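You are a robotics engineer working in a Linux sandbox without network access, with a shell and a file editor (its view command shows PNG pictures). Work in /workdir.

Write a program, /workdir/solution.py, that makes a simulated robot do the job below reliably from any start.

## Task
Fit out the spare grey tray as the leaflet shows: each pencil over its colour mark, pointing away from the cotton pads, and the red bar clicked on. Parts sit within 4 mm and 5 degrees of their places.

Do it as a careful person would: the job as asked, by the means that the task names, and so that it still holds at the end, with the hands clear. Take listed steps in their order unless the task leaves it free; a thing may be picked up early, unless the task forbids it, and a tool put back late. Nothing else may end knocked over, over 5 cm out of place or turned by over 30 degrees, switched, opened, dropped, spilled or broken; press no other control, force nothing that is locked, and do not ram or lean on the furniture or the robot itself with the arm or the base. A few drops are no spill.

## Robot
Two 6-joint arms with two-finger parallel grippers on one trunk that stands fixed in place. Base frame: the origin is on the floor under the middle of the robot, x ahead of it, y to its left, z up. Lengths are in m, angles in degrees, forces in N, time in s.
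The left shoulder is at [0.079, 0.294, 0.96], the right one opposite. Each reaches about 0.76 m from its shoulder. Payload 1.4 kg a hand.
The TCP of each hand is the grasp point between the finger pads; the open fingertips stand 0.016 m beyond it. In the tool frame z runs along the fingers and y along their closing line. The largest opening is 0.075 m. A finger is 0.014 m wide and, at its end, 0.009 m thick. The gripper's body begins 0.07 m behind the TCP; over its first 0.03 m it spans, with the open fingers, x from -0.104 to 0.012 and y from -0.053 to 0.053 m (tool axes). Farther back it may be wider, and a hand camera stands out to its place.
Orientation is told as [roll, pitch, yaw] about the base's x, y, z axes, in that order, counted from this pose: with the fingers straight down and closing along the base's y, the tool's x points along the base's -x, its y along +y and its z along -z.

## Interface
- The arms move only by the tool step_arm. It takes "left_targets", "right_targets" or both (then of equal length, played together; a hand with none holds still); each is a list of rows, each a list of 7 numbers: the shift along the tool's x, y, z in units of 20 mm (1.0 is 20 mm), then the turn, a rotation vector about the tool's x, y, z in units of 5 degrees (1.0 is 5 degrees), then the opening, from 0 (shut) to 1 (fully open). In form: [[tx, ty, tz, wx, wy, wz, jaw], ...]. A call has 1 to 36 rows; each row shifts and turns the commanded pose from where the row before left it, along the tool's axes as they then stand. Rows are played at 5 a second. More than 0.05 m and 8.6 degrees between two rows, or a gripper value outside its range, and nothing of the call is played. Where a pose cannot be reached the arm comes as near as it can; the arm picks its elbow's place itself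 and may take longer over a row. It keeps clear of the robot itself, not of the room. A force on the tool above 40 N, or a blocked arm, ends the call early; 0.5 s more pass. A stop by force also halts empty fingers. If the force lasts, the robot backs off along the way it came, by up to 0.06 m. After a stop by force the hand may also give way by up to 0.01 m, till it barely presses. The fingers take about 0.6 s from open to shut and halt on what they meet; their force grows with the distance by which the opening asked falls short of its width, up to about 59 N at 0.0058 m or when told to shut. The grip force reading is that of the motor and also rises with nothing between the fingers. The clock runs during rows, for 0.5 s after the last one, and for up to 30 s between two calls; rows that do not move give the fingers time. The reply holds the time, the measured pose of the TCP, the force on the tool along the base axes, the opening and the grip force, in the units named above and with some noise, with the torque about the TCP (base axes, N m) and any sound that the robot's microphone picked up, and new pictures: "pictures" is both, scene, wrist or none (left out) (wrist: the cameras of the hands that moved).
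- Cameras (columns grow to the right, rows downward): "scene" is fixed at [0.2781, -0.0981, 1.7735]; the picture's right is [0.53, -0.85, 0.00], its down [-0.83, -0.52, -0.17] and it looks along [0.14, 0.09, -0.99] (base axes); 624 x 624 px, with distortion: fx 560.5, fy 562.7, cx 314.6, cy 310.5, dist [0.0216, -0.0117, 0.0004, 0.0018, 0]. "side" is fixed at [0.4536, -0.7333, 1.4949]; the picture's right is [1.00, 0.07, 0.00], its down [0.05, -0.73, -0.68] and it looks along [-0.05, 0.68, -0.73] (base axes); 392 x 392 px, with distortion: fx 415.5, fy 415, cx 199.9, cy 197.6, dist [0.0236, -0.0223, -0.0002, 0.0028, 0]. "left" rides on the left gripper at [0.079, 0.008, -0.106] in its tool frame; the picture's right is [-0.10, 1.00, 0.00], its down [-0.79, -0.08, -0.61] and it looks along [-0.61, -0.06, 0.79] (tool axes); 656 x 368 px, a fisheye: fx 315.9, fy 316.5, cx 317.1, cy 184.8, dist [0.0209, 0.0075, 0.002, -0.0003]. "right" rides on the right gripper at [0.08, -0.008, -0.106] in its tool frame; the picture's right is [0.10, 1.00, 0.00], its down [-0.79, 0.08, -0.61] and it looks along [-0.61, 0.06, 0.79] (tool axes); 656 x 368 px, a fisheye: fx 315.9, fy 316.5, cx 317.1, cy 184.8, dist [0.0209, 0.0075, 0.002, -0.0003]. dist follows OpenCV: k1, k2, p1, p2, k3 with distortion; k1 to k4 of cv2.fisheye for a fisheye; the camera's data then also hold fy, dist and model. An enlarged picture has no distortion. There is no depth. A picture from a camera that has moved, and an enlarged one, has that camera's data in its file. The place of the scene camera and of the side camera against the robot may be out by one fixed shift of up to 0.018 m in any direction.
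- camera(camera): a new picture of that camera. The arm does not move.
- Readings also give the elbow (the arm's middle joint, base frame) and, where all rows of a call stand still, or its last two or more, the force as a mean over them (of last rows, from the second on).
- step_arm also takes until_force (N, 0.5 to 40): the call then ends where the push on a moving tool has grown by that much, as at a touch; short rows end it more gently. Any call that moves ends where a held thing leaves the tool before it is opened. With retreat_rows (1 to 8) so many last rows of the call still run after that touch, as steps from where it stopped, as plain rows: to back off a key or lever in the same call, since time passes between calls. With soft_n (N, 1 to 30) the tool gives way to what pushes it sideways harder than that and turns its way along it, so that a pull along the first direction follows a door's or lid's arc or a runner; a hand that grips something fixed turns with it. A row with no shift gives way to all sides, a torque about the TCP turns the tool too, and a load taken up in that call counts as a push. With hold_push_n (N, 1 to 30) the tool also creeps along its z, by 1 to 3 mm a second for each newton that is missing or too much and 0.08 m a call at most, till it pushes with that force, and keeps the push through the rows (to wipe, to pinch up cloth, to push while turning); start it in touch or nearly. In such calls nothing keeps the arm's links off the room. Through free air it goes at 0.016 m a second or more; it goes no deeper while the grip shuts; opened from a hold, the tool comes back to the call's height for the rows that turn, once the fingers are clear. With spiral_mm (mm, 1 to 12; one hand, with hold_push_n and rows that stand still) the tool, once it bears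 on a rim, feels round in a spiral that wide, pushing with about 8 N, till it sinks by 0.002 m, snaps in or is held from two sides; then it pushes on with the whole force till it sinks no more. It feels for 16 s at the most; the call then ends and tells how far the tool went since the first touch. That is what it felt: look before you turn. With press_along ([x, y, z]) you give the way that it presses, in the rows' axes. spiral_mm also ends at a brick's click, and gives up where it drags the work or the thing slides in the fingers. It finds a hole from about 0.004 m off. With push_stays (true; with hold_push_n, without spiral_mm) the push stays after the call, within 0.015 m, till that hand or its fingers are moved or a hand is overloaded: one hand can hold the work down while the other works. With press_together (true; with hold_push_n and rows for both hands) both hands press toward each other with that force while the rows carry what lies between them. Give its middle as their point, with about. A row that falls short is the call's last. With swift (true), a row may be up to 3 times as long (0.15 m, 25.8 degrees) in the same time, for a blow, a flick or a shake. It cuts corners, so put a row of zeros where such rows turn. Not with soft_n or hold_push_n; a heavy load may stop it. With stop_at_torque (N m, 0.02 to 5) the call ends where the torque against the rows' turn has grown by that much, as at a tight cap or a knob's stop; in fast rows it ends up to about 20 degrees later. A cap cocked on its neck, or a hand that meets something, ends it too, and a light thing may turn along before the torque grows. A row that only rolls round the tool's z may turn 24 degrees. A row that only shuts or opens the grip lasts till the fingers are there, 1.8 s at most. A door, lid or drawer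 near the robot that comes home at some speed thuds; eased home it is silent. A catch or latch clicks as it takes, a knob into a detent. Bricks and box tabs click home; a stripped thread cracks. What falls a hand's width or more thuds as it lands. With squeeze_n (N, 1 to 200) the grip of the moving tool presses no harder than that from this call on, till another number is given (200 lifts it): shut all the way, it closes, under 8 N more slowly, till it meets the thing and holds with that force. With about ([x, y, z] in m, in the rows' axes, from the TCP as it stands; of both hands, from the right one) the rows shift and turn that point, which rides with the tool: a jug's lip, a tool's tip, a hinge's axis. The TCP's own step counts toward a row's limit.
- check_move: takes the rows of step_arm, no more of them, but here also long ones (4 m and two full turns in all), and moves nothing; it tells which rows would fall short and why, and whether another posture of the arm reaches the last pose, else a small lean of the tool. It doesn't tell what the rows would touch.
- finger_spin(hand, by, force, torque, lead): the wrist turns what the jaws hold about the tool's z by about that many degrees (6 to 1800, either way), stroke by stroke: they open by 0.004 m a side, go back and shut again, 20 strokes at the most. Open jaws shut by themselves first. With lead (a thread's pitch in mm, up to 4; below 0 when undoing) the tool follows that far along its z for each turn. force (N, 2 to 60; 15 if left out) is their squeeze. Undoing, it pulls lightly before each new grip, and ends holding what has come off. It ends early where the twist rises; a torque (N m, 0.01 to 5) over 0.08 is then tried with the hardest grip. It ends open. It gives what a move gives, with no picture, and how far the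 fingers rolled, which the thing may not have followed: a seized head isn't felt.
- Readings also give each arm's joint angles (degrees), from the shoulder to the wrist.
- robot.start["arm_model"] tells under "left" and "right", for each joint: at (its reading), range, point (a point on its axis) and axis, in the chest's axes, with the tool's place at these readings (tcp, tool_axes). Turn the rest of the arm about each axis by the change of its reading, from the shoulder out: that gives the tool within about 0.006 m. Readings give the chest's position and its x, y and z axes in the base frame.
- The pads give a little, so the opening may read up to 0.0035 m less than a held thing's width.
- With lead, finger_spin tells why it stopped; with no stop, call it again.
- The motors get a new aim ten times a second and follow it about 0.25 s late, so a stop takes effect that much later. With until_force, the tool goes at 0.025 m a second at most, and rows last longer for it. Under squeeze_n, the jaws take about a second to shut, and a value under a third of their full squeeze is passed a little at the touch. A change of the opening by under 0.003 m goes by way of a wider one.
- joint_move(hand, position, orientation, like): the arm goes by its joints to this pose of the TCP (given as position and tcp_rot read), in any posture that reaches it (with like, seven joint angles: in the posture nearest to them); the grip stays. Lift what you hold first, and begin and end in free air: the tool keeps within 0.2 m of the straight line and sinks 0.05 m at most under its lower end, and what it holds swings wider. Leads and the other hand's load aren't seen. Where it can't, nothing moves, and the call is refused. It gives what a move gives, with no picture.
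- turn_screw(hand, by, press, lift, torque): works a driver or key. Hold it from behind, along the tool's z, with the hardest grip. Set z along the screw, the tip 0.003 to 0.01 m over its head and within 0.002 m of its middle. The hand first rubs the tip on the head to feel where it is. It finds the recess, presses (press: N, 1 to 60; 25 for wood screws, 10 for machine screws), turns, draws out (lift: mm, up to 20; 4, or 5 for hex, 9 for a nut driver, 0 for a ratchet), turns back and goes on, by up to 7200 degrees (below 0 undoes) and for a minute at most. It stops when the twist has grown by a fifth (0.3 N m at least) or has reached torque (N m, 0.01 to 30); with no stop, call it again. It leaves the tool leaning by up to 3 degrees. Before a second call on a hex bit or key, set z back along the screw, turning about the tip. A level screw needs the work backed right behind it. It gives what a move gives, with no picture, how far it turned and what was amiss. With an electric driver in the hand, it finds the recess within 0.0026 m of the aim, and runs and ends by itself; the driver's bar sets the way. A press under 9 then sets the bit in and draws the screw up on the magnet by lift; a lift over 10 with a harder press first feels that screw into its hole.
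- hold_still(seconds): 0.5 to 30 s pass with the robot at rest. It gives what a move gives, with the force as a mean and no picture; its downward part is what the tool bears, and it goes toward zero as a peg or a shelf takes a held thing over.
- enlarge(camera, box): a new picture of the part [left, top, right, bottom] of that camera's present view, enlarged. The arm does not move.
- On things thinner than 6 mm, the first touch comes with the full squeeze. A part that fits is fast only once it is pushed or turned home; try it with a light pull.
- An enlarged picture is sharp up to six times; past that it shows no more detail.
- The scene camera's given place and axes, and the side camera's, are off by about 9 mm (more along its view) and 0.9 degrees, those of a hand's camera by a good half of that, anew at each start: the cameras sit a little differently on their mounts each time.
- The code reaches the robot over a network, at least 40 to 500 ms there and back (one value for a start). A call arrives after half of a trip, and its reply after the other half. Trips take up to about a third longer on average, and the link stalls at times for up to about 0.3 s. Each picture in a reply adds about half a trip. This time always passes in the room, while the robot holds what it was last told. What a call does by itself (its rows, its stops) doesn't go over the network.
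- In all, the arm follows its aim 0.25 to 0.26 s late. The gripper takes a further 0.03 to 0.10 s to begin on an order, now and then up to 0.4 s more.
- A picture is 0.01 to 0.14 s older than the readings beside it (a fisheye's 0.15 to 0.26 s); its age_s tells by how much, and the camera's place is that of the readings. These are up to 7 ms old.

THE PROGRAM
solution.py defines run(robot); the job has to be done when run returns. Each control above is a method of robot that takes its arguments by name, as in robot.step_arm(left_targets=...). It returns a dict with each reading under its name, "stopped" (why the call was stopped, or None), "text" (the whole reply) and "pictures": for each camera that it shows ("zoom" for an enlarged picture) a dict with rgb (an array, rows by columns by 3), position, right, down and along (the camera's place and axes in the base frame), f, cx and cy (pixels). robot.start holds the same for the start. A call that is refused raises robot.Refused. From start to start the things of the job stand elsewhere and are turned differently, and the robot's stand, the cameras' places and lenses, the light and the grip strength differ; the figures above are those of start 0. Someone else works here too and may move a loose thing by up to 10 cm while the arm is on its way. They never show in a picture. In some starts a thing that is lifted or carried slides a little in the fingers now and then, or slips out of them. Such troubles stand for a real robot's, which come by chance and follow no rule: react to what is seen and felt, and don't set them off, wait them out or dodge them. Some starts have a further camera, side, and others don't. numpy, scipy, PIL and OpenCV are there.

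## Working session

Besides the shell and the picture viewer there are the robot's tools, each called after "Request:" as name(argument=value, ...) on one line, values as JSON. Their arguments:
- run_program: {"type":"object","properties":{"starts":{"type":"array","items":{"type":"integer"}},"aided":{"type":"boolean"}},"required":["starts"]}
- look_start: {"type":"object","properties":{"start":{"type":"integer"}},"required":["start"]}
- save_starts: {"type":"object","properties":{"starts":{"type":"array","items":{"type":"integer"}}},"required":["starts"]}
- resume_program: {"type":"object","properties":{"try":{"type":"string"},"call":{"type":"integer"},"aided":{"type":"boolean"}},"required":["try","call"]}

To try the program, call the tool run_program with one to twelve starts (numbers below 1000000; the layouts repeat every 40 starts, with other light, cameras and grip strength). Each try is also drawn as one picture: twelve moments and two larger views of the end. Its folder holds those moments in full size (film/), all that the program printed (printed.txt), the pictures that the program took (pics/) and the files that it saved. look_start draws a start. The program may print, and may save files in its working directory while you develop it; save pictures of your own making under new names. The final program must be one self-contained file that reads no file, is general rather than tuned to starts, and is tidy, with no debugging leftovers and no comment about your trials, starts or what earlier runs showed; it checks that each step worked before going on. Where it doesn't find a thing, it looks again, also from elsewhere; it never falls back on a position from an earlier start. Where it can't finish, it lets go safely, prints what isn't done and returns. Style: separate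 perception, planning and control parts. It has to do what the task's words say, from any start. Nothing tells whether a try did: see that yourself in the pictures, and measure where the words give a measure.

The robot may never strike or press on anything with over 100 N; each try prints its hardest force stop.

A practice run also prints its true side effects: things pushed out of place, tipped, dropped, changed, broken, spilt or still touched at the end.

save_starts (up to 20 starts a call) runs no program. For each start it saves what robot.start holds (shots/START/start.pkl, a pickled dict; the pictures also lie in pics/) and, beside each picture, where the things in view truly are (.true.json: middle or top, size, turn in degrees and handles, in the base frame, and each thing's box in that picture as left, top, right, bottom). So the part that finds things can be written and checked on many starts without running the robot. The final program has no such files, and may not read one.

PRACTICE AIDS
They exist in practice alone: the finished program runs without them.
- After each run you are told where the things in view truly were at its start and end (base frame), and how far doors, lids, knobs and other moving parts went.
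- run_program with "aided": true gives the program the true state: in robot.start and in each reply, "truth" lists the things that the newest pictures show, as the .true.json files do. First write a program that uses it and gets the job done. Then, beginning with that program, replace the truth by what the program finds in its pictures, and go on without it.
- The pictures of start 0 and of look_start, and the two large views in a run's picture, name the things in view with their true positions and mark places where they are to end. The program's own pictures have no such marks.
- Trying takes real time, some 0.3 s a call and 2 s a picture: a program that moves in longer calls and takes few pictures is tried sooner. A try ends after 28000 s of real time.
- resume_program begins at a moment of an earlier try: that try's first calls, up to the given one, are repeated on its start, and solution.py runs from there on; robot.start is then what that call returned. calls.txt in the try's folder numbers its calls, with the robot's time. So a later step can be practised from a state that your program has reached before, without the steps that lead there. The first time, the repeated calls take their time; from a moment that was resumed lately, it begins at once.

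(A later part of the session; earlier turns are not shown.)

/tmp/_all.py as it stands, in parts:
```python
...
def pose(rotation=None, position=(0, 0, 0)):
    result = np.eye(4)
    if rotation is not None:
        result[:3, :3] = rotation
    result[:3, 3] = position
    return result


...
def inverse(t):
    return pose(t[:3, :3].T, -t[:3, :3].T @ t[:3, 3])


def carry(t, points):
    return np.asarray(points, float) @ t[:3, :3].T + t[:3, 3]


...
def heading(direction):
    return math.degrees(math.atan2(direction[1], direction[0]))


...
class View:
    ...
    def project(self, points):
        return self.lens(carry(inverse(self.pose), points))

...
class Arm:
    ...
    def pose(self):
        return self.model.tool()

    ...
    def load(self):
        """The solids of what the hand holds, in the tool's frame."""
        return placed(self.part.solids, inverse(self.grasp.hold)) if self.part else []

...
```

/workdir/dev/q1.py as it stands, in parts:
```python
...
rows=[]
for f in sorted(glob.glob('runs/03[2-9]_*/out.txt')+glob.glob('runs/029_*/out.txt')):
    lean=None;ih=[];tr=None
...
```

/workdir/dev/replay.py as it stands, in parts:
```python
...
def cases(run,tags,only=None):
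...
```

View /workdir/v/a.png

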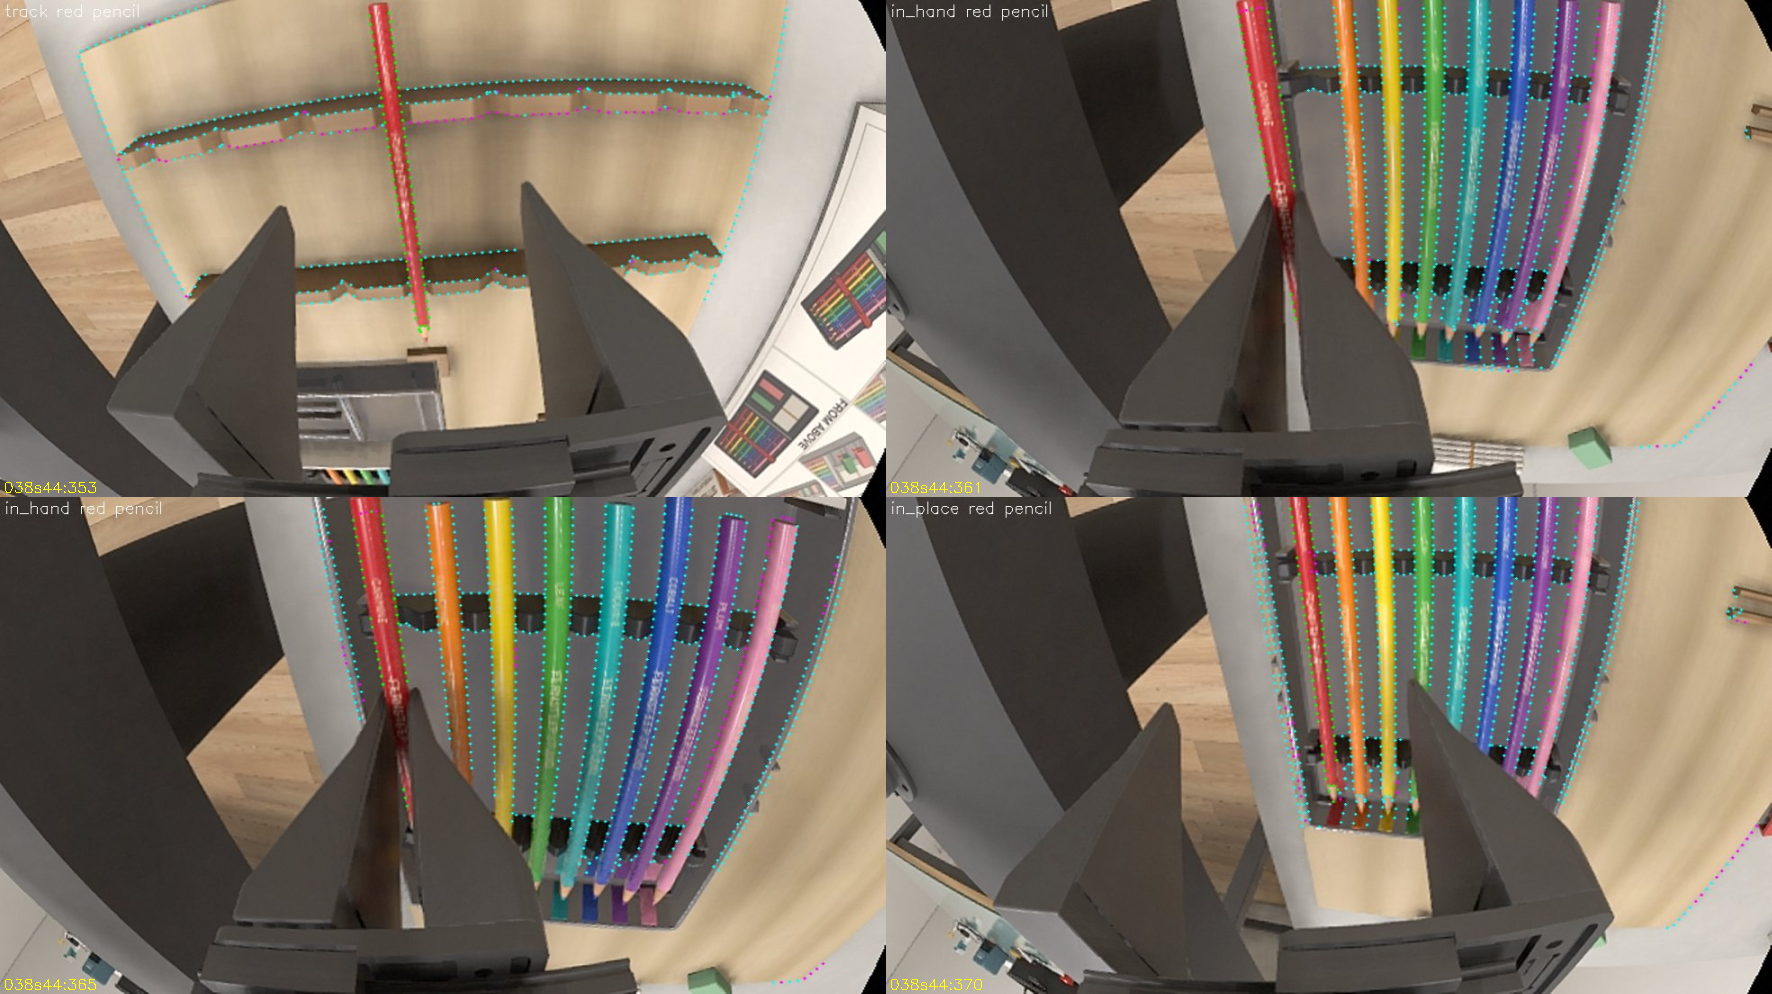

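```bash
cd /workdir && sed -i "s#glob.glob('runs/03\[2-9\]_\*/out.txt')+glob.glob('runs/029_\*/out.txt')#glob.glob('runs/'+__import__('sys').argv[1]+'_*/out.txt')#" dev/q1.py && python dev/q1.py 038; cat dev/replay.py; cat dev/q7.py; sed -n 140,300p src/33_find.py
```

```text
97 final y mean 0.51 sd 1.28 [33 45 13  4  0  2]
-10 4 -0.8 1.5
0 57 0.5 1.3
10 32 0.7 1.1
20 3 -0.3 0.5
28 1 1.0 0.0
('038_start44', '[203', 'blue', ('l', -26.5, 0), 1.7, [(0.0, 0.1, 3.8), (0.0, -0.1, 3.4)], -2.8, 3.0, 0.3)
('038_start44', '[245', 'green', ('l', -26.5, 0), 1.9, [(3.8, -0.2, 5.6), (-2.1, -0.2, 3.0)], -4.3, 5.0, 0.3)
('038_start44', '[372', 'red', ('l', -26.5, 0), 3.5, [(0.7, 0.4, 4.3), (1.0, 0.1, 4.9)], -4.3, 5.0, 0.3)
('038_start46', '[176', 'blue', ('l', -26.5, 10), 1.5, [(1.5, 0.2, 2.1), (0.5, -0.1, 3.3)], -2.9, 3.0, 0.3)
('038_start47', '[260', 'yellow', ('r', 26.5, -10), 0.3, [(0.7, 0.8, -1.2), (-0.3, -0.2, -1.5)], 2.7, -3.0, 0.3)
('038_start52', '[217', 'green', ('l', -26.5, 0), 1.9, [(-0.0, -0.6, -0.0), (0.2, -0.3, 1.0)], -1.9, 3.0, 0.3)
('038_start65', '[366', 'red', ('l', -13.2, 28), 3.4, [(-3.3, 0.5, 1.6), (-1.5, 0.6, 0.5)], -0.9, 1.0, 0.3)
exec(open('/workdir/dev/rlib.py').read())
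import types
TN={'red':'carmine','orange':'tangerine','yellow':'lemon','green':'leaf','turquoise':'turquoise','blue':'cobalt','purple':'plum','pink':'blush','divider':'divider','rest':'rest','pads':'cotton','green eraser':'green block','pink eraser':'pink block','bar':'clip bar'}
def f1(v): return '('+' '.join('%.1f'%x for x in v)+')'
def cases(run,tags,only=None):
    run=run.replace('s','_start'); R=load(run); S=pickle.load(open(f'/workdir/runs/{run}/sights.pkl','rb'))
    o=[np.array(t['centre'])*1000-[175,120,13] for t in R[0][2].get('truth',[]) if t['name']=='tray divider']
    tray={}; last=None
    for i,(n,k,x) in enumerate(R):
        for q in x.get('truth') or []:
            if q['name']=='spare grey tray': last=np.r_[np.array(q['centre'][:2])*1000,748]
        tray[i]=last
    for s in S:
        o=[tray[s['n']]]
        if s['tag'] not in tags or (only and s['n'] not in only): continue
        W=World()
        for p,(a,b,c) in zip(W.parts,s['parts']): p.pose,p.seated,p.fitted=a,b,c
        x=R[s['n']][2]; v=View(pic(x['pictures'][s['hand']])); v.pose=s['pose']; v.hand=placed(hand_mask(s['opening']),s['tool'])
        L=Lookout.__new__(Lookout); L.world=W; part=W.parts[s['part']]
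        T=[dict(t,at=np.array(t['centre'])*1000-o[0]) for t in x.get('truth',[]) if TN[part.material] in t['name']]
        arm=types.SimpleNamespace(part=part,pose=s['tool'],opening=s['opening'],grasp=Grasp(s['hand'],s.get('hold'),0,0,None))
        yield s,v,L,part,arm,T
def terr(T,P):
    if not T or P is None: return None,None
    t=min(T,key=lambda t:np.linalg.norm(t['at']-P[:3,3])); return t['at']-P[:3,3],t
exec(open('/workdir/dev/replay.py').read())
_S=Sighting
class Sighting(_S):
    def __init__(s,v,p,g,*a): _S.__init__(s,v,p,g,*a); print('   ',terr(T,g)[0],terr(T,s.pose)[0],'sh %.2f gain %.0f mean %.2f merit %.0f'%(s.share,s.gain,s.mean_gain,s.merit))
for s,v,L,part,arm,T in cases('036s25',('in_place','in_hand','track','offered'),(173,187,201)):
    print(s['n'])
    if s['tag']=='in_hand': P=arm.pose@inverse(L.in_hand(v,arm))
    elif s['tag']=='offered': arm.opening=s['gopen']; P=L.offered(v,arm,s['where'])
    else: L.track(v,part); P=part.pose
        self.clear = fit.count > 25 and self.share > 0.75
        self.likely = (fit.count > (2 if self.mean_gain > 0.4 else 12)
                       and self.share > (0.45 if self.mean_gain > 0.12 else 0.62 if self.mean_gain > -0.15 else 0.8))
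        self.ruled_out = not self.likely and (self.mean_gain < -0.15 or fit.missed > 6 and self.share < 0.4)


def sight(view, part, guesses, scenery, loyal=True, held=False):
    """The best sighting of a part out of some guesses, each a pose and its covariance.

    When `loyal`, a likely sighting from the first guess gives way only to a clearly better one.
    """
    evidence = Evidence(view, scenery, part.solids, guesses[0][0])
    first, *others = (Sighting(view, part, *guess, scenery, evidence, not held) for guess in guesses)
    if loyal and first.likely:
        others = [s for s in others if any(s.gain > gain * max(first.gain, 10) and s.merit > merit * first.merit
                                           for gain, merit in ((1.1, 1.15), (1.0, 1.4)))]
    best = max([first] + others, key=lambda s: s.merit)
    if part.kind == "pencil":
        motion = along_paint(view, part, best.pose, scenery, evidence.tint, held)
        best.clear = False
        if motion is not None:
            pinned = np.diag([0.05, 1, 1, 1, 1, 1]) @ adjoint(pose(motion[:3, :3]))
            best = Sighting(view, part, best.pose @ motion, pinned @ best.covariance @ pinned.T, scenery, evidence, not held)
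    return best


class Survey:
    """The work area as some views from one place show it, searched for parts by their colours."""

    CELL, HEIGHT = 1.5, 6.0

    def __init__(self, views, world, blinds=()):
        self.views, self.world, self.blinds = views, world, list(blinds)
        self.xs, self.ys = np.arange(*WORK_X, self.CELL), np.arange(*WORK_Y, self.CELL)
        self.tones = np.zeros((len(self.ys), len(self.xs), 3), np.float32)
        self.shown = np.zeros(self.tones.shape[:2], bool)
        for view in sorted(views, key=lambda v: v.focal[0]):
            tones, shown = overhead(view, np.eye(4), self.xs, self.ys, self.HEIGHT, silhouette(view, self.blinds))
            self.tones[shown] = tones[shown]
            self.shown |= shown
        solids = world.solids()
        index = self._paint(solids)
        names = np.array([s.material for s in solids] + [UNKNOWN])[index]
        error = self.tones - np.array([TONES.get(s.material, TONES["wall"]) for s in solids])[index]
        ground = self.shown & np.isin(names, GROUNDS)
        if ground.any():
            cast_off = np.median(error[ground], 0)
            light = (error - cast_off).mean(2)
            ground &= np.abs(error - cast_off - light[..., None]).max(2) < 0.08
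            field = np.zeros_like(light)
            for limit in (0.5, 0.2):
                weight = np.float32(ground & (np.abs(light - field) < limit))
                field = cv2.blur(weight * light, (75, 75)) / (cv2.blur(weight, (75, 75)) + 0.02)
            self.tones -= np.float32(cast_off + field[..., None])

    def _paint(self, solids):
        """Which solid covers each cell, as seen from the camera (-1: none)."""
        eye = self.views[0].pose[:3, 3]
        index = np.full(self.shown.shape, -1, np.int32)
        for i in np.argsort([s.corners[:, 2].max() for s in solids]):
            offsets = solids[i].corners - eye
            flat = eye[:2] + offsets[:, :2] * (self.HEIGHT - eye[2]) / np.minimum(offsets[:, 2:], -5)
            cells = np.int32((flat - [self.xs[0], self.ys[0]]) / self.CELL * 4).clip(-30000, 30000)
            cv2.fillConvexPoly(index, cv2.convexHull(cells), int(i), shift=2)
        return index

    def lines(self, part, count):
        """Level poses along which the part's colour shows, likeliest first."""
        solids = self.world.solids(part)
        index = self._paint(solids)
        expected = np.array([TONES.get(s.material, TONES["wall"]) for s in solids] + [np.zeros(3)])[index]
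        plain = np.array([s.material in GROUNDS for s in solids] + [False])[index]
        behind = np.where(plain, likeness(self.tones, expected, 0.1), likeness(self.tones, expected, 0.6))
        pale = part.material in ("pads", "divider")
        own = likeness(self.tones, TONES[part.material] + 0.05, 0.1 if pale else 0.55)
        alike = np.array([s.material == part.material for s in solids] + [False])[index]
        colour = np.float32(self.shown * ~ndimage.binary_dilation(alike) * own ** 2 / (own + behind + 0.02))
        length, narrow, wide = 2 * part.half[0], 2 * part.half[1:].min(), 2 * part.half[1:].max()
        inner = (length * 0.95, wide * 0.9 if pale or part.kind == "block" else narrow)
        sizes = [tuple(int(v / self.CELL / 2) * 2 + 1 for v in size)
                 for size in (inner, (length + 12, wide + 14), (length + 24, wide + 26))]
        hollow = np.prod(sizes[1]) / np.prod(sizes[2])
        side = int(np.hypot(*colour.shape))
        peaks = []
        for yaw in np.arange(0, 180, 2.0 if length > 100 else 5.0):
            warp = cv2.getRotationMatrix2D((colour.shape[1] / 2, colour.shape[0] / 2), yaw, 1)
            warp[:, 2] += (side - np.array(colour.shape[::-1])) / 2
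            turned = cv2.warpAffine(colour, warp, (side, side))
            body, near, far = (cv2.blur(turned, size) for size in sizes)
            score = body - (far - hollow * near) / (1 - hollow)
            for _ in range(2):
                _, best, _, spot = cv2.minMaxLoc(score)
                cv2.circle(score, spot, int(20 / self.CELL), -1, -1)
                cell = cv2.invertAffineTransform(warp) @ [*spot, 1]
                peaks.append((best, cell * self.CELL + [self.xs[0], self.ys[0]], yaw))
        chosen = []
        for score, spot, yaw in sorted(peaks, key=lambda p: -p[0]):
            offsets = [np.abs((spot - c[:2, 3]) @ c[:2, :2]) for c in chosen]
            if score > 0.15 and all(x > length / 2 or y > wide / 2 + 8 for x, y in offsets):
                chosen.append(shift(*spot, self.HEIGHT) @ turn(Z_AXIS, yaw))
        return chosen[:count]

    def best_view(self, t):
        def merit(view):
            pixel = view.project(t[:3, 3])
            return min(np.r_[pixel, view.size - pixel].min(), 110) * math.sqrt(view.focal[0])
        return max(self.views, key=merit)

    def examine(self, part, guesses):
        """The best fit of a part out of some level poses that it may lie in."""
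        lying = [self.world.lying(part, level) for level in guesses] + part.homed(guesses[0])
        return sight(self.best_view(guesses[0]), part, lying, self.world.solids(part) + self.blinds, loyal=False)

    def along(self, part, line):
        """Level poses in which a part would show its colour along a line."""
        eye = self.views[0].pose[:3, 3]
        guesses = []
        for lie in part.lies():
            level = line @ lie
            height = self.world.resting(part, level)[2, 3]
            level[:3, 3] = eye + (line[:3, 3] - eye) * (height - eye[2]) / (self.HEIGHT - eye[2])
            guesses.append(level @ shift(9.0 if part.kind == "pencil" else 0.0))
        return guesses

    def in_store(self, part):
        """The part's pose if it lies in the rack or stands in its holder."""
        if part.kind == "pencil":
            rows = np.abs(self.ys - RACK_Y) < 70
            own = likeness(self.tones[rows], TONES[part.material] + 0.05, 0.55) * self.shown[rows]
            eye = self.views[0].pose[:3, 3]
            seen_at = eye[0] + (RACK_X - eye[0]) * (self.HEIGHT - eye[2]) / (RACK_Z - eye[2])
            x = RACK_X[np.interp(seen_at, self.xs, ndimage.uniform_filter1d(own.mean(0), 3)).argmax()]
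            sighting = self.examine(part, [shift(x, RACK_Y) @ turn(Z_AXIS, a) for a in (-90, 90)])
            return sighting if sighting.share > 0.7 and sighting.mean_gain > 0.25 else None
        if part.material == "divider":
            sighting = self.examine(part, [shift(*DIVIDER_STAND)])
            return sighting if sighting.likely else None
        return None

    def find(self, part):
        """The part's likeliest pose; None if nothing looks enough like it."""
        sightings = []
        for line in self.lines(part, 3):
            sighting = self.examine(part, self.along(part, line))
            if sighting.share > 0.45 and sighting.mean_gain > (0.0 if sighting.share > 0.85 else 0.17):
                sightings.append(sighting)
                if sighting.share > 0.75 and sighting.mean_gain > 0.25:
                    break
        best = max(sightings, key=lambda s: s.share * (s.mean_gain + 0.1), default=None)
        if best and len(part.repeats):
            other = self.examine(part, [levelled(best.pose) @ shift(slide) for slide in part.repeats])
            best = other if other.likely and other.merit > 1.1 * best.merit else best
        return best
```

```bash
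cd /workdir && cat src/34_lookout.py
```

```text
class Lookout:
    """Takes pictures, and keeps the world and the hands' models true to what they show."""

    TILES = ((40, -280), (40, 0), (40, 280), (250, -260), (250, 0), (250, 260))
    USUAL_BOARD = shift(330, 0, BOARD_HEIGHT)

    def __init__(self, robot, world):
        self.robot, self.world = robot, world
        self.cameras = [name for name in ("scene", "side") if name in robot.start["pictures"]]
        self.board = None

    def survey(self, camera):
        """The work area as a fixed camera shows it; None if the board cannot be made out."""
        whole = View(self.robot.camera(camera=camera)["pictures"][camera])
        known = self.board is not None
        whole.pose = inverse(self.board if known else self.USUAL_BOARD) @ whole.given
        solids, spread = self.world.board + self.world.tray, np.diag([20, 20, 20, 1.2, 1.2, 1.2]) ** 2
        blinds = placed(chest_solids(), whole.pose @ inverse(whole.given))
        guesses = match_board(whole, solids, range(-6, 7, 3) if known else range(-30, 31, 3), 100 if known else 400, blinds)
        fix = max((CameraFix([whole], solids, guess, spread, reach=10) for guess in guesses), key=lambda f: f.count)
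        if fix.share < 0.35:
            return None
        whole.pose = fix.pose
        tiles = [self._zoom(camera, whole, spot) for spot in self.TILES]
        whole.pose = CameraFix(tiles, solids, fix.pose, spread / 9, reach=8).pose
        board = whole.given @ inverse(whole.pose)
        self.board = self.board if known else board
        return Survey(tiles + [whole], self.world, placed(chest_solids(), inverse(board)))

    def _zoom(self, camera, whole, spot):
        half = whole.size[0] * 0.185
        middle = np.clip(whole.project(np.array([*spot, 0.0])), half, whole.size - half)
        corners = [int(v) for v in np.r_[middle - half, middle + half]]
        return View(self.robot.enlarge(camera=camera, box=corners)["pictures"]["zoom"])

    def locate(self, survey, parts):
        """Looks for parts in a survey. Each takes the pose found; those not found lose theirs."""
        for part in parts:
            part.pose = None
        for part in reversed(parts):
            sighting = survey.in_store(part)
            part.seated = sighting is not None
            sighting = sighting or survey.find(part)
            part.pose = sighting and part.upright(sighting.pose)

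    def look(self, arm, others, without):
        """A picture from a hand's camera, which also corrects that hand's model.

        `others` are further solids that may hide things; `without` is a part not to rely on.
        """
        view, model, world = arm.picture(), arm.model, self.world
        marks = world.board + world.tray + world.shapes(lambda part: part.seated and part is not without)
        loose = world.shapes(lambda part: not part.seated or part is without)
        guess, doubt = view.pose, model.doubt()
        riders = placed(hand_mask(arm.opening) + arm.load, inverse(model.mount)) + placed(loose + others, inverse(guess))
        reach = 5 + 3 * math.sqrt(4 * np.trace(doubt[:3, :3]) + 30 * np.trace(doubt[3:, 3:]))
        fix = CameraFix([view], marks, guess, doubt, riders, min(reach, 30))
        if fix.share < 0.72 and (reach > 30 or fix.missed > 60):
            view.pose = guess
            guesses = match_board(view, marks, range(-12, 13, 3), 110, placed(riders, guess))[:2]
            guesses += [shift(x, y) @ guess for x, y in ((0, 30), (0, -30), (20, 0), (-20, 0))]
            fixes = [CameraFix([view], marks, other, model.doubt(loose=True), riders, 25) for other in guesses]
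            better = [f for f in fixes if f.share > max(fix.share + 0.12, 0.68) and f.count > 120]
            if better:
                fix = max(better, key=lambda f: f.share)
                model.loosen()
        view.fixed = fix.share > (0.68 if reach > 30 else 0.56) and fix.count > 25
        view.at_odds = not view.fixed and fix.missed > 100
        if view.fixed:
            model.correct(fix.pose, fix.information)
        view.pose, view.hand = model.camera(), placed(hand_mask(arm.opening), model.tool())
        return view

    def track(self, view, part):
        """Finds a part anew in a hand's view, near where it was or else anywhere. Tells whether it is found."""
        world, sighting = self.world, None
        if part.pose is not None:
            guesses = [(part.pose, lying_spread(part.pose, 3, *((0.4, 0.4) if part.seated else (0.9, 1.3)), 2))]
            if not part.seated:
                guesses += [world.lying(part, levelled(part.pose) @ shift(slide)) for slide in (0, -7, 7, *part.repeats)]
                guesses += part.homed(part.pose)
            sighting = sight(view, part, guesses, world.solids(part) + view.hand)
        if sighting is None or not sighting.likely:
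            sighting = Survey([view], world, view.hand).find(part)
            part.seated = part.seated and sighting is None
        if sighting is not None:
            part.pose = part.upright(sighting.pose)
        return sighting is not None

    def pin_down(self, views, part):
        """Takes note of how views from two sides show a part that may lie anyhow at about its pose."""
        world, line = self.world, shift(*part.pose[:3, 3]) @ turn(Z_AXIS, heading(part.pose[:3, 0]))
        rolls = part.rolls + ((45, -45) if part.kind in ("wall", "bar") else ())
        guesses = [part.pose] + [guess for guess, _ in part.homed(part.pose)]
        guesses += [world.resting(part, line @ turn(X_AXIS, roll)) for roll in rolls]
        scenes = [(view, world.solids(part) + view.hand) for view in views]
        scenes = [(view, scenery, Evidence(view, scenery, part.solids, part.pose)) for view, scenery in scenes]
        best = 0.0
        for guess in guesses:
            covariance, sightings = np.diag([4, 4, 5, 12 * (part.kind != "pencil"), 5, 4]) ** 2, []
            for view, scenery, evidence in scenes * 2:
                sightings.append(Sighting(view, part, guess, covariance, scenery, evidence, True))
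                guess, covariance = sightings[-1].pose, sightings[-1].doubt + covariance / 16
            first, second = sightings[-2:]
            if first.likely and second.likely and first.merit * second.merit > best:
                best, part.pose = first.merit * second.merit, part.upright(guess)

    def in_hand(self, view, arm):
        """The tool's pose on the part that a hand holds, as its view shows it; None if the part is not there."""
        pads = shift(z=FINGERTIP - 4)
        spread = np.diag([1.5, 0.4, 1.2, 1.0, 1.2, 0.8]) ** 2
        slides = (0,) if arm.part.kind == "pencil" else (0, -5, 5, *arm.part.repeats[:2])
        holds = [shift(slide) @ arm.grasp.hold @ pads for slide in slides]
        guesses = [(arm.pose @ pads @ inverse(hold), adjoint(hold) @ spread @ adjoint(hold).T) for hold in holds]
        sighting = sight(view, arm.part, guesses, self.world.solids() + view.hand, held=True)
        if sighting.likely:
            return inverse(sighting.pose) @ arm.pose
        return None if sighting.ruled_out else arm.grasp.hold

    def offered(self, view, giver, where):
        """The pose of a part that the other hand holds near `where`; None if it is not there."""
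        fingers = placed(hand_mask(giver.opening), where @ giver.grasp.hold)
        spread = np.diag([3.0, 3.0, 3.0, 1.5, 1.5, 1.5]) ** 2
        guesses = [(where @ shift(0, y), spread) for y in (0, 6, -6)]
        guesses += [(where @ shift(slide), spread) for slide in giver.part.repeats[:2]]
        sighting = sight(view, giver.part, guesses, self.world.solids() + view.hand + fingers, held=True)
        if sighting.likely:
            return sighting.pose
        return None if sighting.ruled_out else where

    def in_place(self, view, part, earlier=None):
        """The sighting of a part that should sit in its place, but may have caught on something.

        How a block is tilted shows only with an `earlier` sighting from another side.
        """
        spread = (2.0, 6.0) if part.kind == "block" else (0.6, 1.0)
        guesses = [(part.goal, lying_spread(part.goal, 2, *spread, 2))]
        if part.kind == "block" and earlier and earlier.likely:
            guesses = [(earlier.pose, earlier.doubt + lying_spread(earlier.pose, 0.5, 0.5, 1.0, 0.5))]
        offsets = ((-10, 0), (9, 0)) if part.kind == "pencil" else ((-6, 0), (6, 0), (0, -4), (0, 4))
        guesses += [self.world.lying(part, part.goal @ shift(x, y)) for x, y in offsets]
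        sighting = sight(view, part, guesses, self.world.solids(part) + view.hand)
        ray = (sighting.pose - view.pose)[:3, 3]
        sighting.pose = shift(*ray * max(part.goal[2, 3] - sighting.pose[2, 3], 0) / ray[2]) @ sighting.pose
        return sighting
```

```bash
cd /workdir && cat > dev/q8.py <<'EOF'
exec(open('/workdir/dev/replay.py').read())
for run in sys.argv[1:]:
    out=[]
    for s,v,L,part,arm,T in cases(run,('in_hand','track')):
        if part.kind!='pencil': continue
        P=arm.pose@inverse(arm.grasp.hold) if s['tag']=='in_hand' else part.pose
        px=v.project(carry(P,np.array([[-87.5,0,0],[69,0,0]])))
        k=px[:,1].argmin()
        e=carry(inverse(arm.pose)@P,(-87.5 if k==0 else 69,0,0))
        out.append('%s%s%.0f/%.0f'%(s['tag'][0],'bp'[k],px[k,1],heading((e[2]+106,79-e[0]))))
    print(run,' '.join(out))
EOF
python dev/q8.py 038s44 038s46 038s47 038s65
```

```text
038s44 tb-4/6 ib11/9 ib10/9 tb-0/7 ib10/9 ib7/8 tb2/7 ib6/8 ib6/8 tb-8/5 ib6/8 ib7/8 tb-2/6 ib11/9 ib22/11 tb-60/-4 tb96/25 tp4/4 tb-68/-5 ib-119/-13 ib-118/-13 tb-4/6 ib9/9 ib7/8 tb-6/6 ib7/8 ib7/8 tb3/7 ib6/8 ib9/9 tb-52/-2 tb-84/-7 tb-30/1 tp-6/2 tp-22/-1 tp17/6
038s46 tb8/6 ib37/10 ib39/10 tb3/5 ib41/11 ib40/11 tb15/7 ib39/10 ib44/11 tb4/5 ib31/9 ib34/10 tb6/5 ib37/10 ib38/10 tb8/6 ib37/10 ib38/10 tb8/6 ib38/10 ib38/10 tb12/6 ib38/10 ib40/10
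038s47 tp39/12 ip78/19 ip78/19 tp48/14 ip69/17 ip73/18 tb8/5 ib54/13 ib53/13 tb5/6 ib20/9 ib18/9 tp41/12 ip70/18 ip75/19 tp27/10 ip76/19 ip72/18 tb4/6 ib12/8 ib16/8 tp44/13 ip72/18 ip73/18
038s65 tb13/6 ib49/13 ib52/13 tb7/5 ib37/10 ib37/10 tb8/5 ib34/10 ib32/10 tb11/6 ib35/10 ib37/11 tb21/8 ib31/9 ib30/9 tb10/6 ib36/10 ib39/11 tb8/6 ib38/11 ib45/12 tb-12/2 ib30/9 ib23/8
```

```bash
cd /workdir && cat > dev/q9.py <<'EOF'
import pickle,sys,numpy as np,glob
np.set_printoptions(precision=1,suppress=True,linewidth=190)
for run in sys.argv[1:]:
    R=pickle.load(open(f'runs/{run}/rec.pkl','rb'))
    i=[k for k,r in enumerate(R) if 'snap' in str(r[2].get('heard',''))][-1]
    print(run)
    for n,k,x in R[i-1:i+4]:
        h='left' if 'left_targets' in k or k.get('hand')=='left' else 'right'
        rows=np.array(k.get(h+'_targets',[[0]*7]))
        print(' ',n,len(rows),rows[:,:3].sum(0)*20,rows[:,3:6].sum(0)*5,'jaw',(rows[:,6]*75).round(0)[[0,-1]],'->',np.array(x[h+'_position'])*1000,x[h+'_tcp_rot'],x[h+'_wrist_force'],x[h+'_wrist_torque'],x[h+'_grip_force'],x.get('heard'))
    for n,k,x in R[i:]:
        for t in x.get('truth') or []:
            if 'clip' in t['name']: print('   ',{a:b for a,b in t.items() if a not in('box','name','size')})
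EOF
python dev/q9.py 038_start48 038_start47 038_start41 | cut -c1-260; ls runs/038_start48/film
```

```text
038_start48
  step_arm 4 [-6.7 -1.7 10.5] [ 0.3 -0.5 -0.4] jaw [0. 0.] -> [255.2 -51.5 807.8] [0.9, 22.0, 0.5] [-1.7, -0.8, 0.9] [-0.04, -0.01, 0.01] 43.0 None
  step_arm 10 [0. 0. 0.] [0. 0. 0.] jaw [0. 0.] -> [256.  -50.4 804.5] [1.8, 23.1, 0.4] [2.3, -2.1, 17.4] [-0.1, -0.22, 0.13] 43.3 snap
  joint_move 1 [0 0 0] [0 0 0] jaw [0 0] -> [255.8 -51.2 806.9] [1.8, 23.5, 0.4] [0.1, 0.0, -0.2] [-0.04, -0.02, 0.06] 43.6 None
  step_arm 2 [-0.4  1.6 -4. ] [-0.  0.  0.] jaw [ 0. 15.] -> [255.9 -51.1 806.9] [1.8, 23.4, 0.4] [-1.3, -0.7, -0.5] [0.02, 0.0, 0.02] 0.0 pop
  step_arm 4 [  5.1   2.5 -17.3] [-0.5 -0.4  0.2] jaw [15. 15.] -> [257.8 -50.4 818.6] [1.8, 23.5, 0.2] [-0.6, -0.5, -0.7] [0.0, -0.04, 0.03] 0.2 None
    {'centre': [0.255, -0.049, 0.782], 'yaw': -90.0, 'tilt': 0, 'foot_top_z': [0.77, 0.793]}
    {'centre': [0.255, -0.049, 0.782], 'yaw': -90.0, 'tilt': 0, 'foot_top_z': [0.77, 0.793]}
    {'centre': [0.255, -0.049, 0.781], 'yaw': -90.0, 'tilt': 0, 'foot_top_z': [0.77, 0.793]}
    {'centre': [0.255, -0.049, 0.781], 'yaw': -90.0, 'tilt': 0, 'foot_top_z': [0.77, 0.793]}
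    {'centre': [0.255, -0.049, 0.781], 'yaw': -90.0, 'tilt': 0, 'foot_top_z': [0.77, 0.793]}
    {'centre': [0.255, -0.049, 0.781], 'yaw': -90.0, 'tilt': 0, 'foot_top_z': [0.77, 0.793]}
    {'centre': [0.255, -0.049, 0.781], 'yaw': -90.0, 'tilt': 0, 'foot_top_z': [0.77, 0.793]}
    {'centre': [0.255, -0.049, 0.781], 'yaw': -90.0, 'tilt': 0, 'foot_top_z': [0.77, 0.793]}
    {'centre': [0.255, -0.049, 0.781], 'yaw': -90.0, 'tilt': 0, 'foot_top_z': [0.77, 0.793]}
    {'centre': [0.255, -0.049, 0.781], 'yaw': -90.0, 'tilt': 0, 'foot_top_z': [0.77, 0.793]}
    {'centre': [0.255, -0.049, 0.781], 'yaw': -90.0, 'tilt': 0, 'foot_top_z': [0.77, 0.793]}
    {'centre': [0.255, -0.049, 0.781], 'yaw': -90.0, 'tilt': 0, 'foot_top_z': [0.77, 0.793]}
038_start47
  step_arm 4 [-2.7  0.4 11.4] [-0.1  0.   0.8] jaw [0. 0.] -> [ 269.7 -199.7  801.3] [-2.3, 9.9, -2.2] [-0.3, -0.5, 0.8] [0.02, 0.03, 0.03] 44.0 None
  step_arm 10 [0. 0. 0.] [0. 0. 0.] jaw [0. 0.] -> [ 270.7 -199.6  797.6] [-2.3, 10.0, -2.2] [1.7, -1.8, 18.7] [-0.01, -0.26, 0.01] 43.7 snap
  joint_move 1 [0 0 0] [0 0 0] jaw [0 0] -> [ 269.9 -200.6  799.5] [-2.4, 10.3, -2.3] [-1.2, 0.5, 2.4] [0.03, -0.26, 0.01] 43.4 None
  step_arm 2 [ 2.  -0.7 -1.6] [0.1 0.4 0. ] jaw [ 0. 15.] -> [ 269.8 -200.4  799.6] [-2.4, 10.3, -2.3] [0.6, 0.1, 0.3] [0.01, 0.04, 0.02] 0.0 None
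  step_arm 4 [ -1.3   2.  -18.3] [-0.7 -0.9  0.2] jaw [15. 15.] -> [ 271.5 -199.8  812.9] [-2.4, 10.3, -2.3] [-0.1, 0.2, -0.7] [0.04, -0.05, -0.04] 0.1 None
    {'centre': [0.256, -0.201, 0.782], 'yaw': 90.0, 'tilt': 0, 'foot_top_z': [0.77, 0.793]}
    {'centre': [0.256, -0.201, 0.782], 'yaw': 90.0, 'tilt': 0, 'foot_top_z': [0.77, 0.793]}
    {'centre': [0.256, -0.201, 0.782], 'yaw': 90.0, 'tilt': 0, 'foot_top_z': [0.77, 0.793]}
    {'centre': [0.256, -0.201, 0.782], 'yaw': 90.0, 'tilt': 0, 'foot_top_z': [0.77, 0.793]}
    {'centre': [0.256, -0.201, 0.782], 'yaw': 90.0, 'tilt': 0, 'foot_top_z': [0.77, 0.793]}
    {'centre': [0.256, -0.201, 0.782], 'yaw': 90.0, 'tilt': 0, 'foot_top_z': [0.77, 0.793]}
    {'centre': [0.256, -0.201, 0.782], 'yaw': 90.0, 'tilt': 0, 'foot_top_z': [0.77, 0.793]}
    {'centre': [0.256, -0.201, 0.782], 'yaw': 90.0, 'tilt': 0, 'foot_top_z': [0.77, 0.793]}
    {'centre': [0.256, -0.201, 0.782], 'yaw': 90.0, 'tilt': 0, 'foot_top_z': [0.77, 0.793]}
    {'centre': [0.256, -0.201, 0.782], 'yaw': 90.0, 'tilt': 0, 'foot_top_z': [0.77, 0.793]}
    {'centre': [0.256, -0.201, 0.782], 'yaw': 90.0, 'tilt': 0, 'foot_top_z': [0.77, 0.793]}
    {'centre': [0.256, -0.201, 0.782], 'yaw': 90.0, 'tilt': 0, 'foot_top_z': [0.77, 0.793]}
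038_start41
  step_arm 4 [ 4.  -0.5 11.4] [-0.  -0.  -0.9] jaw [0. 0.] -> [ 389.3 -100.   800.3] [0.3, -19.5, -0.5] [-0.4, 0.2, 1.5] [-0.02, 0.03, 0.02] 36.1 None
  step_arm 10 [0. 0. 0.] [0. 0. 0.] jaw [0. 0.] -> [390.3 -99.5 796. ] [0.1, -19.8, -0.3] [-6.5, -2.8, 19.1] [0.0, -0.05, -0.05] 36.1 snap
  joint_move 1 [0 0 0] [0 0 0] jaw [0 0] -> [ 390.4 -100.1  797.6] [0.1, -19.9, -0.4] [0.2, 0.8, -0.3] [0.04, -0.02, 0.0] 36.2 None
  step_arm 2 [-1.   0.6 -2. ] [-0.2 -0.3  0. ] jaw [ 0. 15.] -> [390.3 -99.8 797.6] [0.1, -19.9, -0.4] [-0.5, -0.1, 0.5] [0.0, -0.02, 0.03] 0.1 None
  step_arm 4 [-10.4   2.8 -18.4] [-0.5 -1.1  0.2] jaw [15. 15.] -> [391.  -99.  810.6] [0.2, -20.3, -0.3] [-0.2, 0.0, -1.4] [-0.01, 0.0, 0.02] 0.1 None
    {'centre': [0.407, -0.1, 0.782], 'yaw': 90.0, 'tilt': 0, 'foot_top_z': [0.77, 0.793]}
    {'centre': [0.407, -0.1, 0.782], 'yaw': 90.0, 'tilt': 0, 'foot_top_z': [0.77, 0.793]}
    {'centre': [0.407, -0.1, 0.782], 'yaw': 90.0, 'tilt': 0, 'foot_top_z': [0.77, 0.793]}
    {'centre': [0.407, -0.1, 0.782], 'yaw': 90.0, 'tilt': 0, 'foot_top_z': [0.77, 0.793]}
    {'centre': [0.407, -0.1, 0.782], 'yaw': 90.0, 'tilt': 0, 'foot_top_z': [0.77, 0.793]}
    {'centre': [0.407, -0.1, 0.782], 'yaw': 90.0, 'tilt': 0, 'foot_top_z': [0.77, 0.793]}
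    {'centre': [0.407, -0.1, 0.782], 'yaw': 90.0, 'tilt': 0, 'foot_top_z': [0.77, 0.793]}
    {'centre': [0.407, -0.1, 0.782], 'yaw': 90.0, 'tilt': 0, 'foot_top_z': [0.77, 0.793]}
    {'centre': [0.407, -0.1, 0.782], 'yaw': 90.0, 'tilt': 0, 'foot_top_z': [0.77, 0.793]}
    {'centre': [0.407, -0.1, 0.782], 'yaw': 90.0, 'tilt': 0, 'foot_top_z': [0.77, 0.793]}
    {'centre': [0.407, -0.1, 0.782], 'yaw': 90.0, 'tilt': 0, 'foot_top_z': [0.77, 0.793]}
    {'centre': [0.407, -0.1, 0.782], 'yaw': 90.0, 'tilt': 0, 'foot_top_z': [0.77, 0.793]}
00_0s.png
01_59s.png
02_113s.png
03_162s.png
04_258s.png
05_367s.png
06_581s.png
07_815s.png
08_1018s.png
09_1197s.png
10_1449s.png
11_1615s.png
```

```bash
cd /workdir && awk '/===== red bar/{f=1} f' runs/038_start54/out.txt | cut -c1-165 | grep -v -E "look |pencil sh|creep" | head -90
```

```text
[346 1131] ===== red bar r2149 (234.7 -48.3 748.1) (221.3 -43.6 751.0)
[346 1131]   plan 2.6 r tip(4.3 0.0 5.4) z(5.0 -0.0 -8.7) w8.0 open 24 swing (-0.0 0.0 0.0)
[348 1147]   track red bar sh 0.51 n 67 g 0.38 d (-0.3 -2.0 0.0 -0.0 0.0 0.2)   TRUE-est (1.7 0.1 -4.5) tilt 90 h14
[348 1147]   plan 2.6 r tip(4.3 0.0 5.4) z(5.0 -0.0 -8.7) w8.0 open 24 swing (0.0 0.0 0.0)
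[349 1154]    jaw 24.0 -> 25.0 0.1 (-0.1 -0.0 -0.1)
[352 1160]    jaw 0.0 -> 0.3 28.5 (1.7 0.9 2.6)
[352 1160] PRINT red bar: the fingers have not shut on it
[352 1160]   free_hands
[353 1161]    jaw 5.3 -> 6.1 0.0 (-0.1 -0.0 -0.1)
[356 1167]   SEARCH red bar
[365 1176] survey scene (256.3 -60.3 762.2 -0.2 0.3 -0.4)
[365 1176]   located red bar (277.6 -106.9 3.5 -0.5 -0.5 89.4) False
[370 1205]   track red bar sh 0.63 n 50 g 0.59 d (1.3 0.2 0.1 -0.5 -0.3 0.0)   TRUE-est (4.6 -1.4 -4.6) tilt 90 h14
[370 1205]   STUDY red bar True (281.7 -106.8 -1.0 72.2 70.9 66.2) TRUE-est (0.3 -0.2 0.0) tilt 90 h14
[370 1205] ===== review
[374 1223]   in_place cotton pads sh 0.86 n 65 g 0.87 d (-3.3 1.9 0.0 0.5 1.8 0.3)   TRUE-est (1.4 0.3 -0.3) tilt 0 h25
[376 1231]   in_place cotton pads sh 0.90 n 74 g 0.29 d (-3.0 0.3 0.0 -0.8 0.2 0.7)   TRUE-est (-0.2 -0.0 -0.3) tilt 0 h25
[378 1237]   in_place cotton pads sh 0.94 n 77 g 0.56 d (-0.2 0.4 0.0 -0.1 0.8 0.4)   TRUE-est (0.2 0.2 -0.3) tilt 0 h25
[378 1237]   SEEN cotton pads True (-3.2 0.7 0.0 -0.9 1.0 1.1) TRUE (-0.5 -3.0 -0.3) tilt 0 h25
[378 1237]   in_place green eraser sh 0.94 n 31 g 0.47 d (-2.3 -0.5 0.0 -1.9 -0.4 -0.3)   TRUE-est (1.3 -0.0 -0.3) tilt 0 h15
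[378 1237]   in_place pink eraser sh 0.93 n 27 g 0.76 d (-0.1 -0.1 0.0 -0.9 -0.2 0.0)   TRUE-est (1.1 0.6 -0.3) tilt 0 h15
[378 1237] ===== red bar r2306 (234.7 -48.3 748.1) (220.8 -43.4 750.9)
[378 1237]   plan 14.3 r tip(15.5 -1.0 1.1) z(0.0 -10.0 0.0) w20.7 open 37 swing (-0.0 0.0 0.0)
[380 1275]   track red bar sh 0.89 n 79 g 0.70 d (0.5 -0.3 0.3 -0.2 0.9 0.4)   TRUE-est (0.0 -0.8 0.4) tilt 90 h14
[380 1275]   plan 14.4 r tip(15.5 -1.0 1.1) z(0.0 -10.0 0.0) w20.7 open 31 swing (0.0 0.0 0.0)
[381 1309]    jaw 30.7 -> 31.0 0.0 (-0.3 -1.1 -1.7)
[384 1314]    jaw 0.0 -> 19.1 23.8 (-0.0 -0.1 0.3)
[386 1318]   HANDOVER (188.6 37.4 96.7 10.9 -61.7 -148.9) l tip(46.5 0.0 -8.6) z(0.0 0.0 -10.0) w14.0
[388 1326]   in_hand red bar sh 0.79 n 41 g 0.46 d (1.2 -0.1 -0.2 -0.2 0.3 -0.5)   TRUE-est (-1.1 -0.2 -1.4) tilt 42 h28
[389 1330]    jaw 38.0 -> 40.7 0.1 (-0.4 -2.7 1.6)
[393 1344]   offered red bar sh 1.00 n 43 g 0.78 d (1.3 -1.1 -0.0 -0.1 -0.1 0.1)   TRUE-est (0.4 0.5 0.4) tilt 43 h28
[395 1347]   offered red bar sh 1.00 n 47 g 0.79 d (0.8 -0.2 -0.5 -0.1 0.0 0.0)   TRUE-est (1.1 0.9 1.0) tilt 43 h28
[399 1355]    jaw 0.0 -> 13.1 23.4 (0.2 -0.3 0.5)
[400 1356]    jaw 32.7 -> 33.3 0.0 (0.4 0.4 0.8)
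[406 1378]   in_hand red bar sh 1.00 n 69 g 0.78 d (-0.6 0.2 0.3 -0.1 0.3 -0.3)   TRUE-est (-0.0 -1.0 2.1) tilt 2 h26
[406 1378]   lower (0.0 0.0 3.5 0.0 0.0 0.0)
[412 1390]     push (300.8 -119.7 789.8) (-3.7 -3.4 1.1) (1.0 0.7 14.1)
[413 1391]    press 20 (0.5 -2.5 -4.4 -0.5 0.1 -0.2) (0.6 -56.4 32.4 -0.4 0.0 -0.3) ''
[415 1394]   in_hand red bar sh 1.00 n 71 g 0.77 d (-0.1 -0.1 0.2 -0.1 0.1 0.1)   TRUE-est (-1.5 1.9 2.0) tilt 2 h23
[415 1394]   lower (0.0 0.0 3.5 0.0 0.0 0.0)
[418 1401]     push (298.7 -119.5 789.2) (-3.8 -3.5 1.2) (-0.6 0.9 14.2)
[419 1402]    press 20 (0.1 -1.9 -4.9 -0.5 0.2 -0.1) (0.3 -57.1 32.1 -0.9 -0.1 -0.1) ''
[421 1406]   in_hand red bar sh 1.00 n 70 g 0.78 d (-0.0 -0.0 0.1 -0.1 0.1 0.0)   TRUE-est (-0.1 -0.0 0.3) tilt 2 h24
[421 1406]   lower (2.5 0.0 3.5 0.0 0.0 0.0)
[425 1414]     push (300.7 -118.6 788.7) (-3.4 -2.9 1.3) (-1.2 3.4 15.8)
[426 1415]    press 20 (-1.6 -0.6 -2.3 -0.3 0.6 -0.1) (0.5 -54.9 33.8 -0.4 0.8 -0.1) ''
[428 1418]   in_hand red bar sh 1.00 n 71 g 0.77 d (-0.0 -0.0 0.1 -0.2 0.1 0.1)   TRUE-est (-2.0 0.3 0.1) tilt 2 h25
[428 1418]   lower (-2.5 0.0 3.5 0.0 0.0 0.0)
[435 1430]     push (295.8 -119.0 794.0) (-3.4 -3.1 1.0) (-0.6 2.6 16.0)
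[436 1431]    press 20 (-1.9 -1.5 -0.3 -0.7 0.7 -0.4) (-4.7 -55.8 38.3 -0.7 0.7 -0.4) ''
[438 1434]   in_hand red bar sh 1.00 n 68 g 0.76 d (1.2 0.2 -0.4 -0.1 -0.8 -0.3)   TRUE-est (-3.6 0.7 -1.4) tilt 3 h31
[438 1434]   lower (0.0 1.5 3.5 0.0 0.0 0.0)
[441 1441]     push (297.5 -120.0 788.9) (-3.8 -2.6 1.3) (0.0 1.2 15.0)
[442 1442]    press 20 (-0.0 -2.3 -4.5 -0.8 0.3 -0.3) (0.1 -55.9 33.2 -1.2 0.3 -0.2) ''
[444 1446]   in_hand red bar sh 0.99 n 69 g 0.76 d (-0.5 -0.1 0.2 -0.1 0.2 0.0)   TRUE-est (-1.7 -0.0 1.3) tilt 1 h24
[444 1446]   lower (0.0 -1.5 3.5 0.0 0.0 0.0)
[450 1457]     push (297.5 -120.8 789.7) (-3.5 -2.1 1.1) (1.9 0.0 14.4)
[451 1458]    press 20 (-1.4 -1.1 -2.6 -1.0 1.1 -0.1) (-0.2 -56.6 33.7 -1.0 1.1 -0.1) ''
[453 1461]   in_hand red bar sh 1.00 n 69 g 0.77 d (-0.2 0.0 0.1 -0.1 0.1 -0.1)   TRUE-est (-1.6 -0.4 1.1) tilt 1 h24
[453 1461] PRINT red bar: it does not click on
[453 1461]   free_hands
[455 1469]   lower (115.0 100.0 -21.7 -0.0 -0.0 -90.0)
[460 1477]    jaw 22.0 -> 22.1 0.1 (0.5 -0.9 -0.4)
[463 1482] ===== review
[467 1496]   in_place cotton pads sh 0.78 n 47 g 0.83 d (-3.9 2.5 0.0 -5.5 1.9 1.1)   TRUE-est (2.0 0.9 -0.3) tilt 0 h25
[469 1503]   in_place cotton pads sh 0.95 n 70 g 0.86 d (-3.1 2.2 0.0 1.9 -1.0 1.2)   TRUE-est (1.7 0.1 -0.3) tilt 0 h25
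[471 1509]   in_place cotton pads sh 0.86 n 73 g 0.86 d (-0.6 -0.7 0.0 -1.4 4.0 -1.6)   TRUE-est (1.0 0.7 -0.3) tilt 0 h25
[471 1509]   SEEN cotton pads False (-3.7 1.5 0.0 0.5 3.1 -0.3) TRUE (-0.5 -3.0 -0.3) tilt 0 h25
[471 1509]   in_place green eraser sh 0.93 n 27 g 0.40 d (-2.0 0.2 0.0 1.4 -1.5 0.0)   TRUE-est (1.0 0.3 -0.3) tilt 0 h15
[471 1509]   in_place pink eraser sh 0.89 n 17 g 0.79 d (-0.2 0.2 0.0 -0.2 -0.1 0.2)   TRUE-est (0.2 0.3 -0.3) tilt 0 h15
[471 1509] ===== cotton pads r2875 (235.9 -48.1 747.6) (220.5 -43.2 751.2)
[473 1518]   in_place cotton pads sh 0.92 n 67 g 0.85 d (-3.3 2.2 0.0 1.9 -0.3 0.8)   TRUE-est (1.7 0.3 -0.3) tilt 0 h25
[475 1525]   in_place cotton pads sh 0.85 n 74 g 0.86 d (-0.3 -0.7 0.0 -1.5 3.1 -1.1)   TRUE-est (1.0 0.6 -0.3) tilt 0 h25
[475 1525]   SEEN cotton pads False (-3.6 1.5 0.0 0.4 2.8 -0.2) TRUE (-0.5 -3.0 -0.3) tilt 0 h25
[475 1525]   plan 2.2 l tip(0.0 0.0 0.9) z(0.0 0.0 -10.0) w44.0 open 55 swing (7.0 -0.0 0.0)
[477 1544]   track cotton pads sh 0.59 n 75 g 0.40 d (-0.3 -1.8 0.2 -0.1 0.1 0.6)   TRUE-est (-0.8 0.9 -0.5) tilt 0 h25
[477 1544]   plan 2.6 l tip(0.0 0.0 -1.5) z(0.0 0.0 -10.0) w44.0 open 54 swing (0.0 0.0 0.0)
[478 1554]    jaw 54.0 -> 54.5 0.0 (0.4 -0.8 0.0)
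[481 1560]    jaw 0.0 -> 43.1 14.0 (0.3 -0.4 -0.3)
[485 1566]   in_hand cotton pads sh 0.98 n 91 g 0.44 d (-2.7 -0.1 0.2 0.2 -1.2 -0.1)   TRUE-est (0.4 0.7 0.0) tilt 3 h30
[485 1566]   nest (0.0 0.0 0.0 0.0 0.0 0.0)
[487 1571]   in_hand cotton pads sh 0.89 n 76 g 0.35 d (-0.8 -0.0 -1.6 -0.2 0.5 0.1)   TRUE-est (0.3 2.0 1.3) tilt 2 h29
[491 1577]   in_hand cotton pads sh 0.92 n 68 g 0.39 d (-0.7 -0.1 -1.5 -0.1 0.3 0.1)   TRUE-est (0.5 2.2 3.0) tilt 1 h28
[493 1581]    jaw 51.0 -> 51.0 0.0 (0.1 -0.1 0.2)
[497 1587]   in_place cotton pads sh 0.99 n 96 g 0.62 d (3.8 0.3 0.0 -0.2 -1.5 -0.0)   TRUE-est (-0.2 0.2 -0.3) tilt 0 h25
[499 1595]   in_place cotton pads sh 0.83 n 60 g 0.81 d (-0.1 0.7 0.0 0.9 0.7 0.1)   TRUE-est (0.5 0.3 -0.3) tilt 0 h25
[499 1595]   SEEN cotton pads False (3.7 1.0 0.0 0.7 -0.9 0.1) TRUE (-0.5 4.0 -0.3) tilt 0 h25
[499 1595] PRINT cotton pads: it does not sit in its place
[499 1595]   free_hands
[499 1595] ===== cotton pads r3008 (235.2 -48.4 747.1) (220.5 -43.2 751.2)
```

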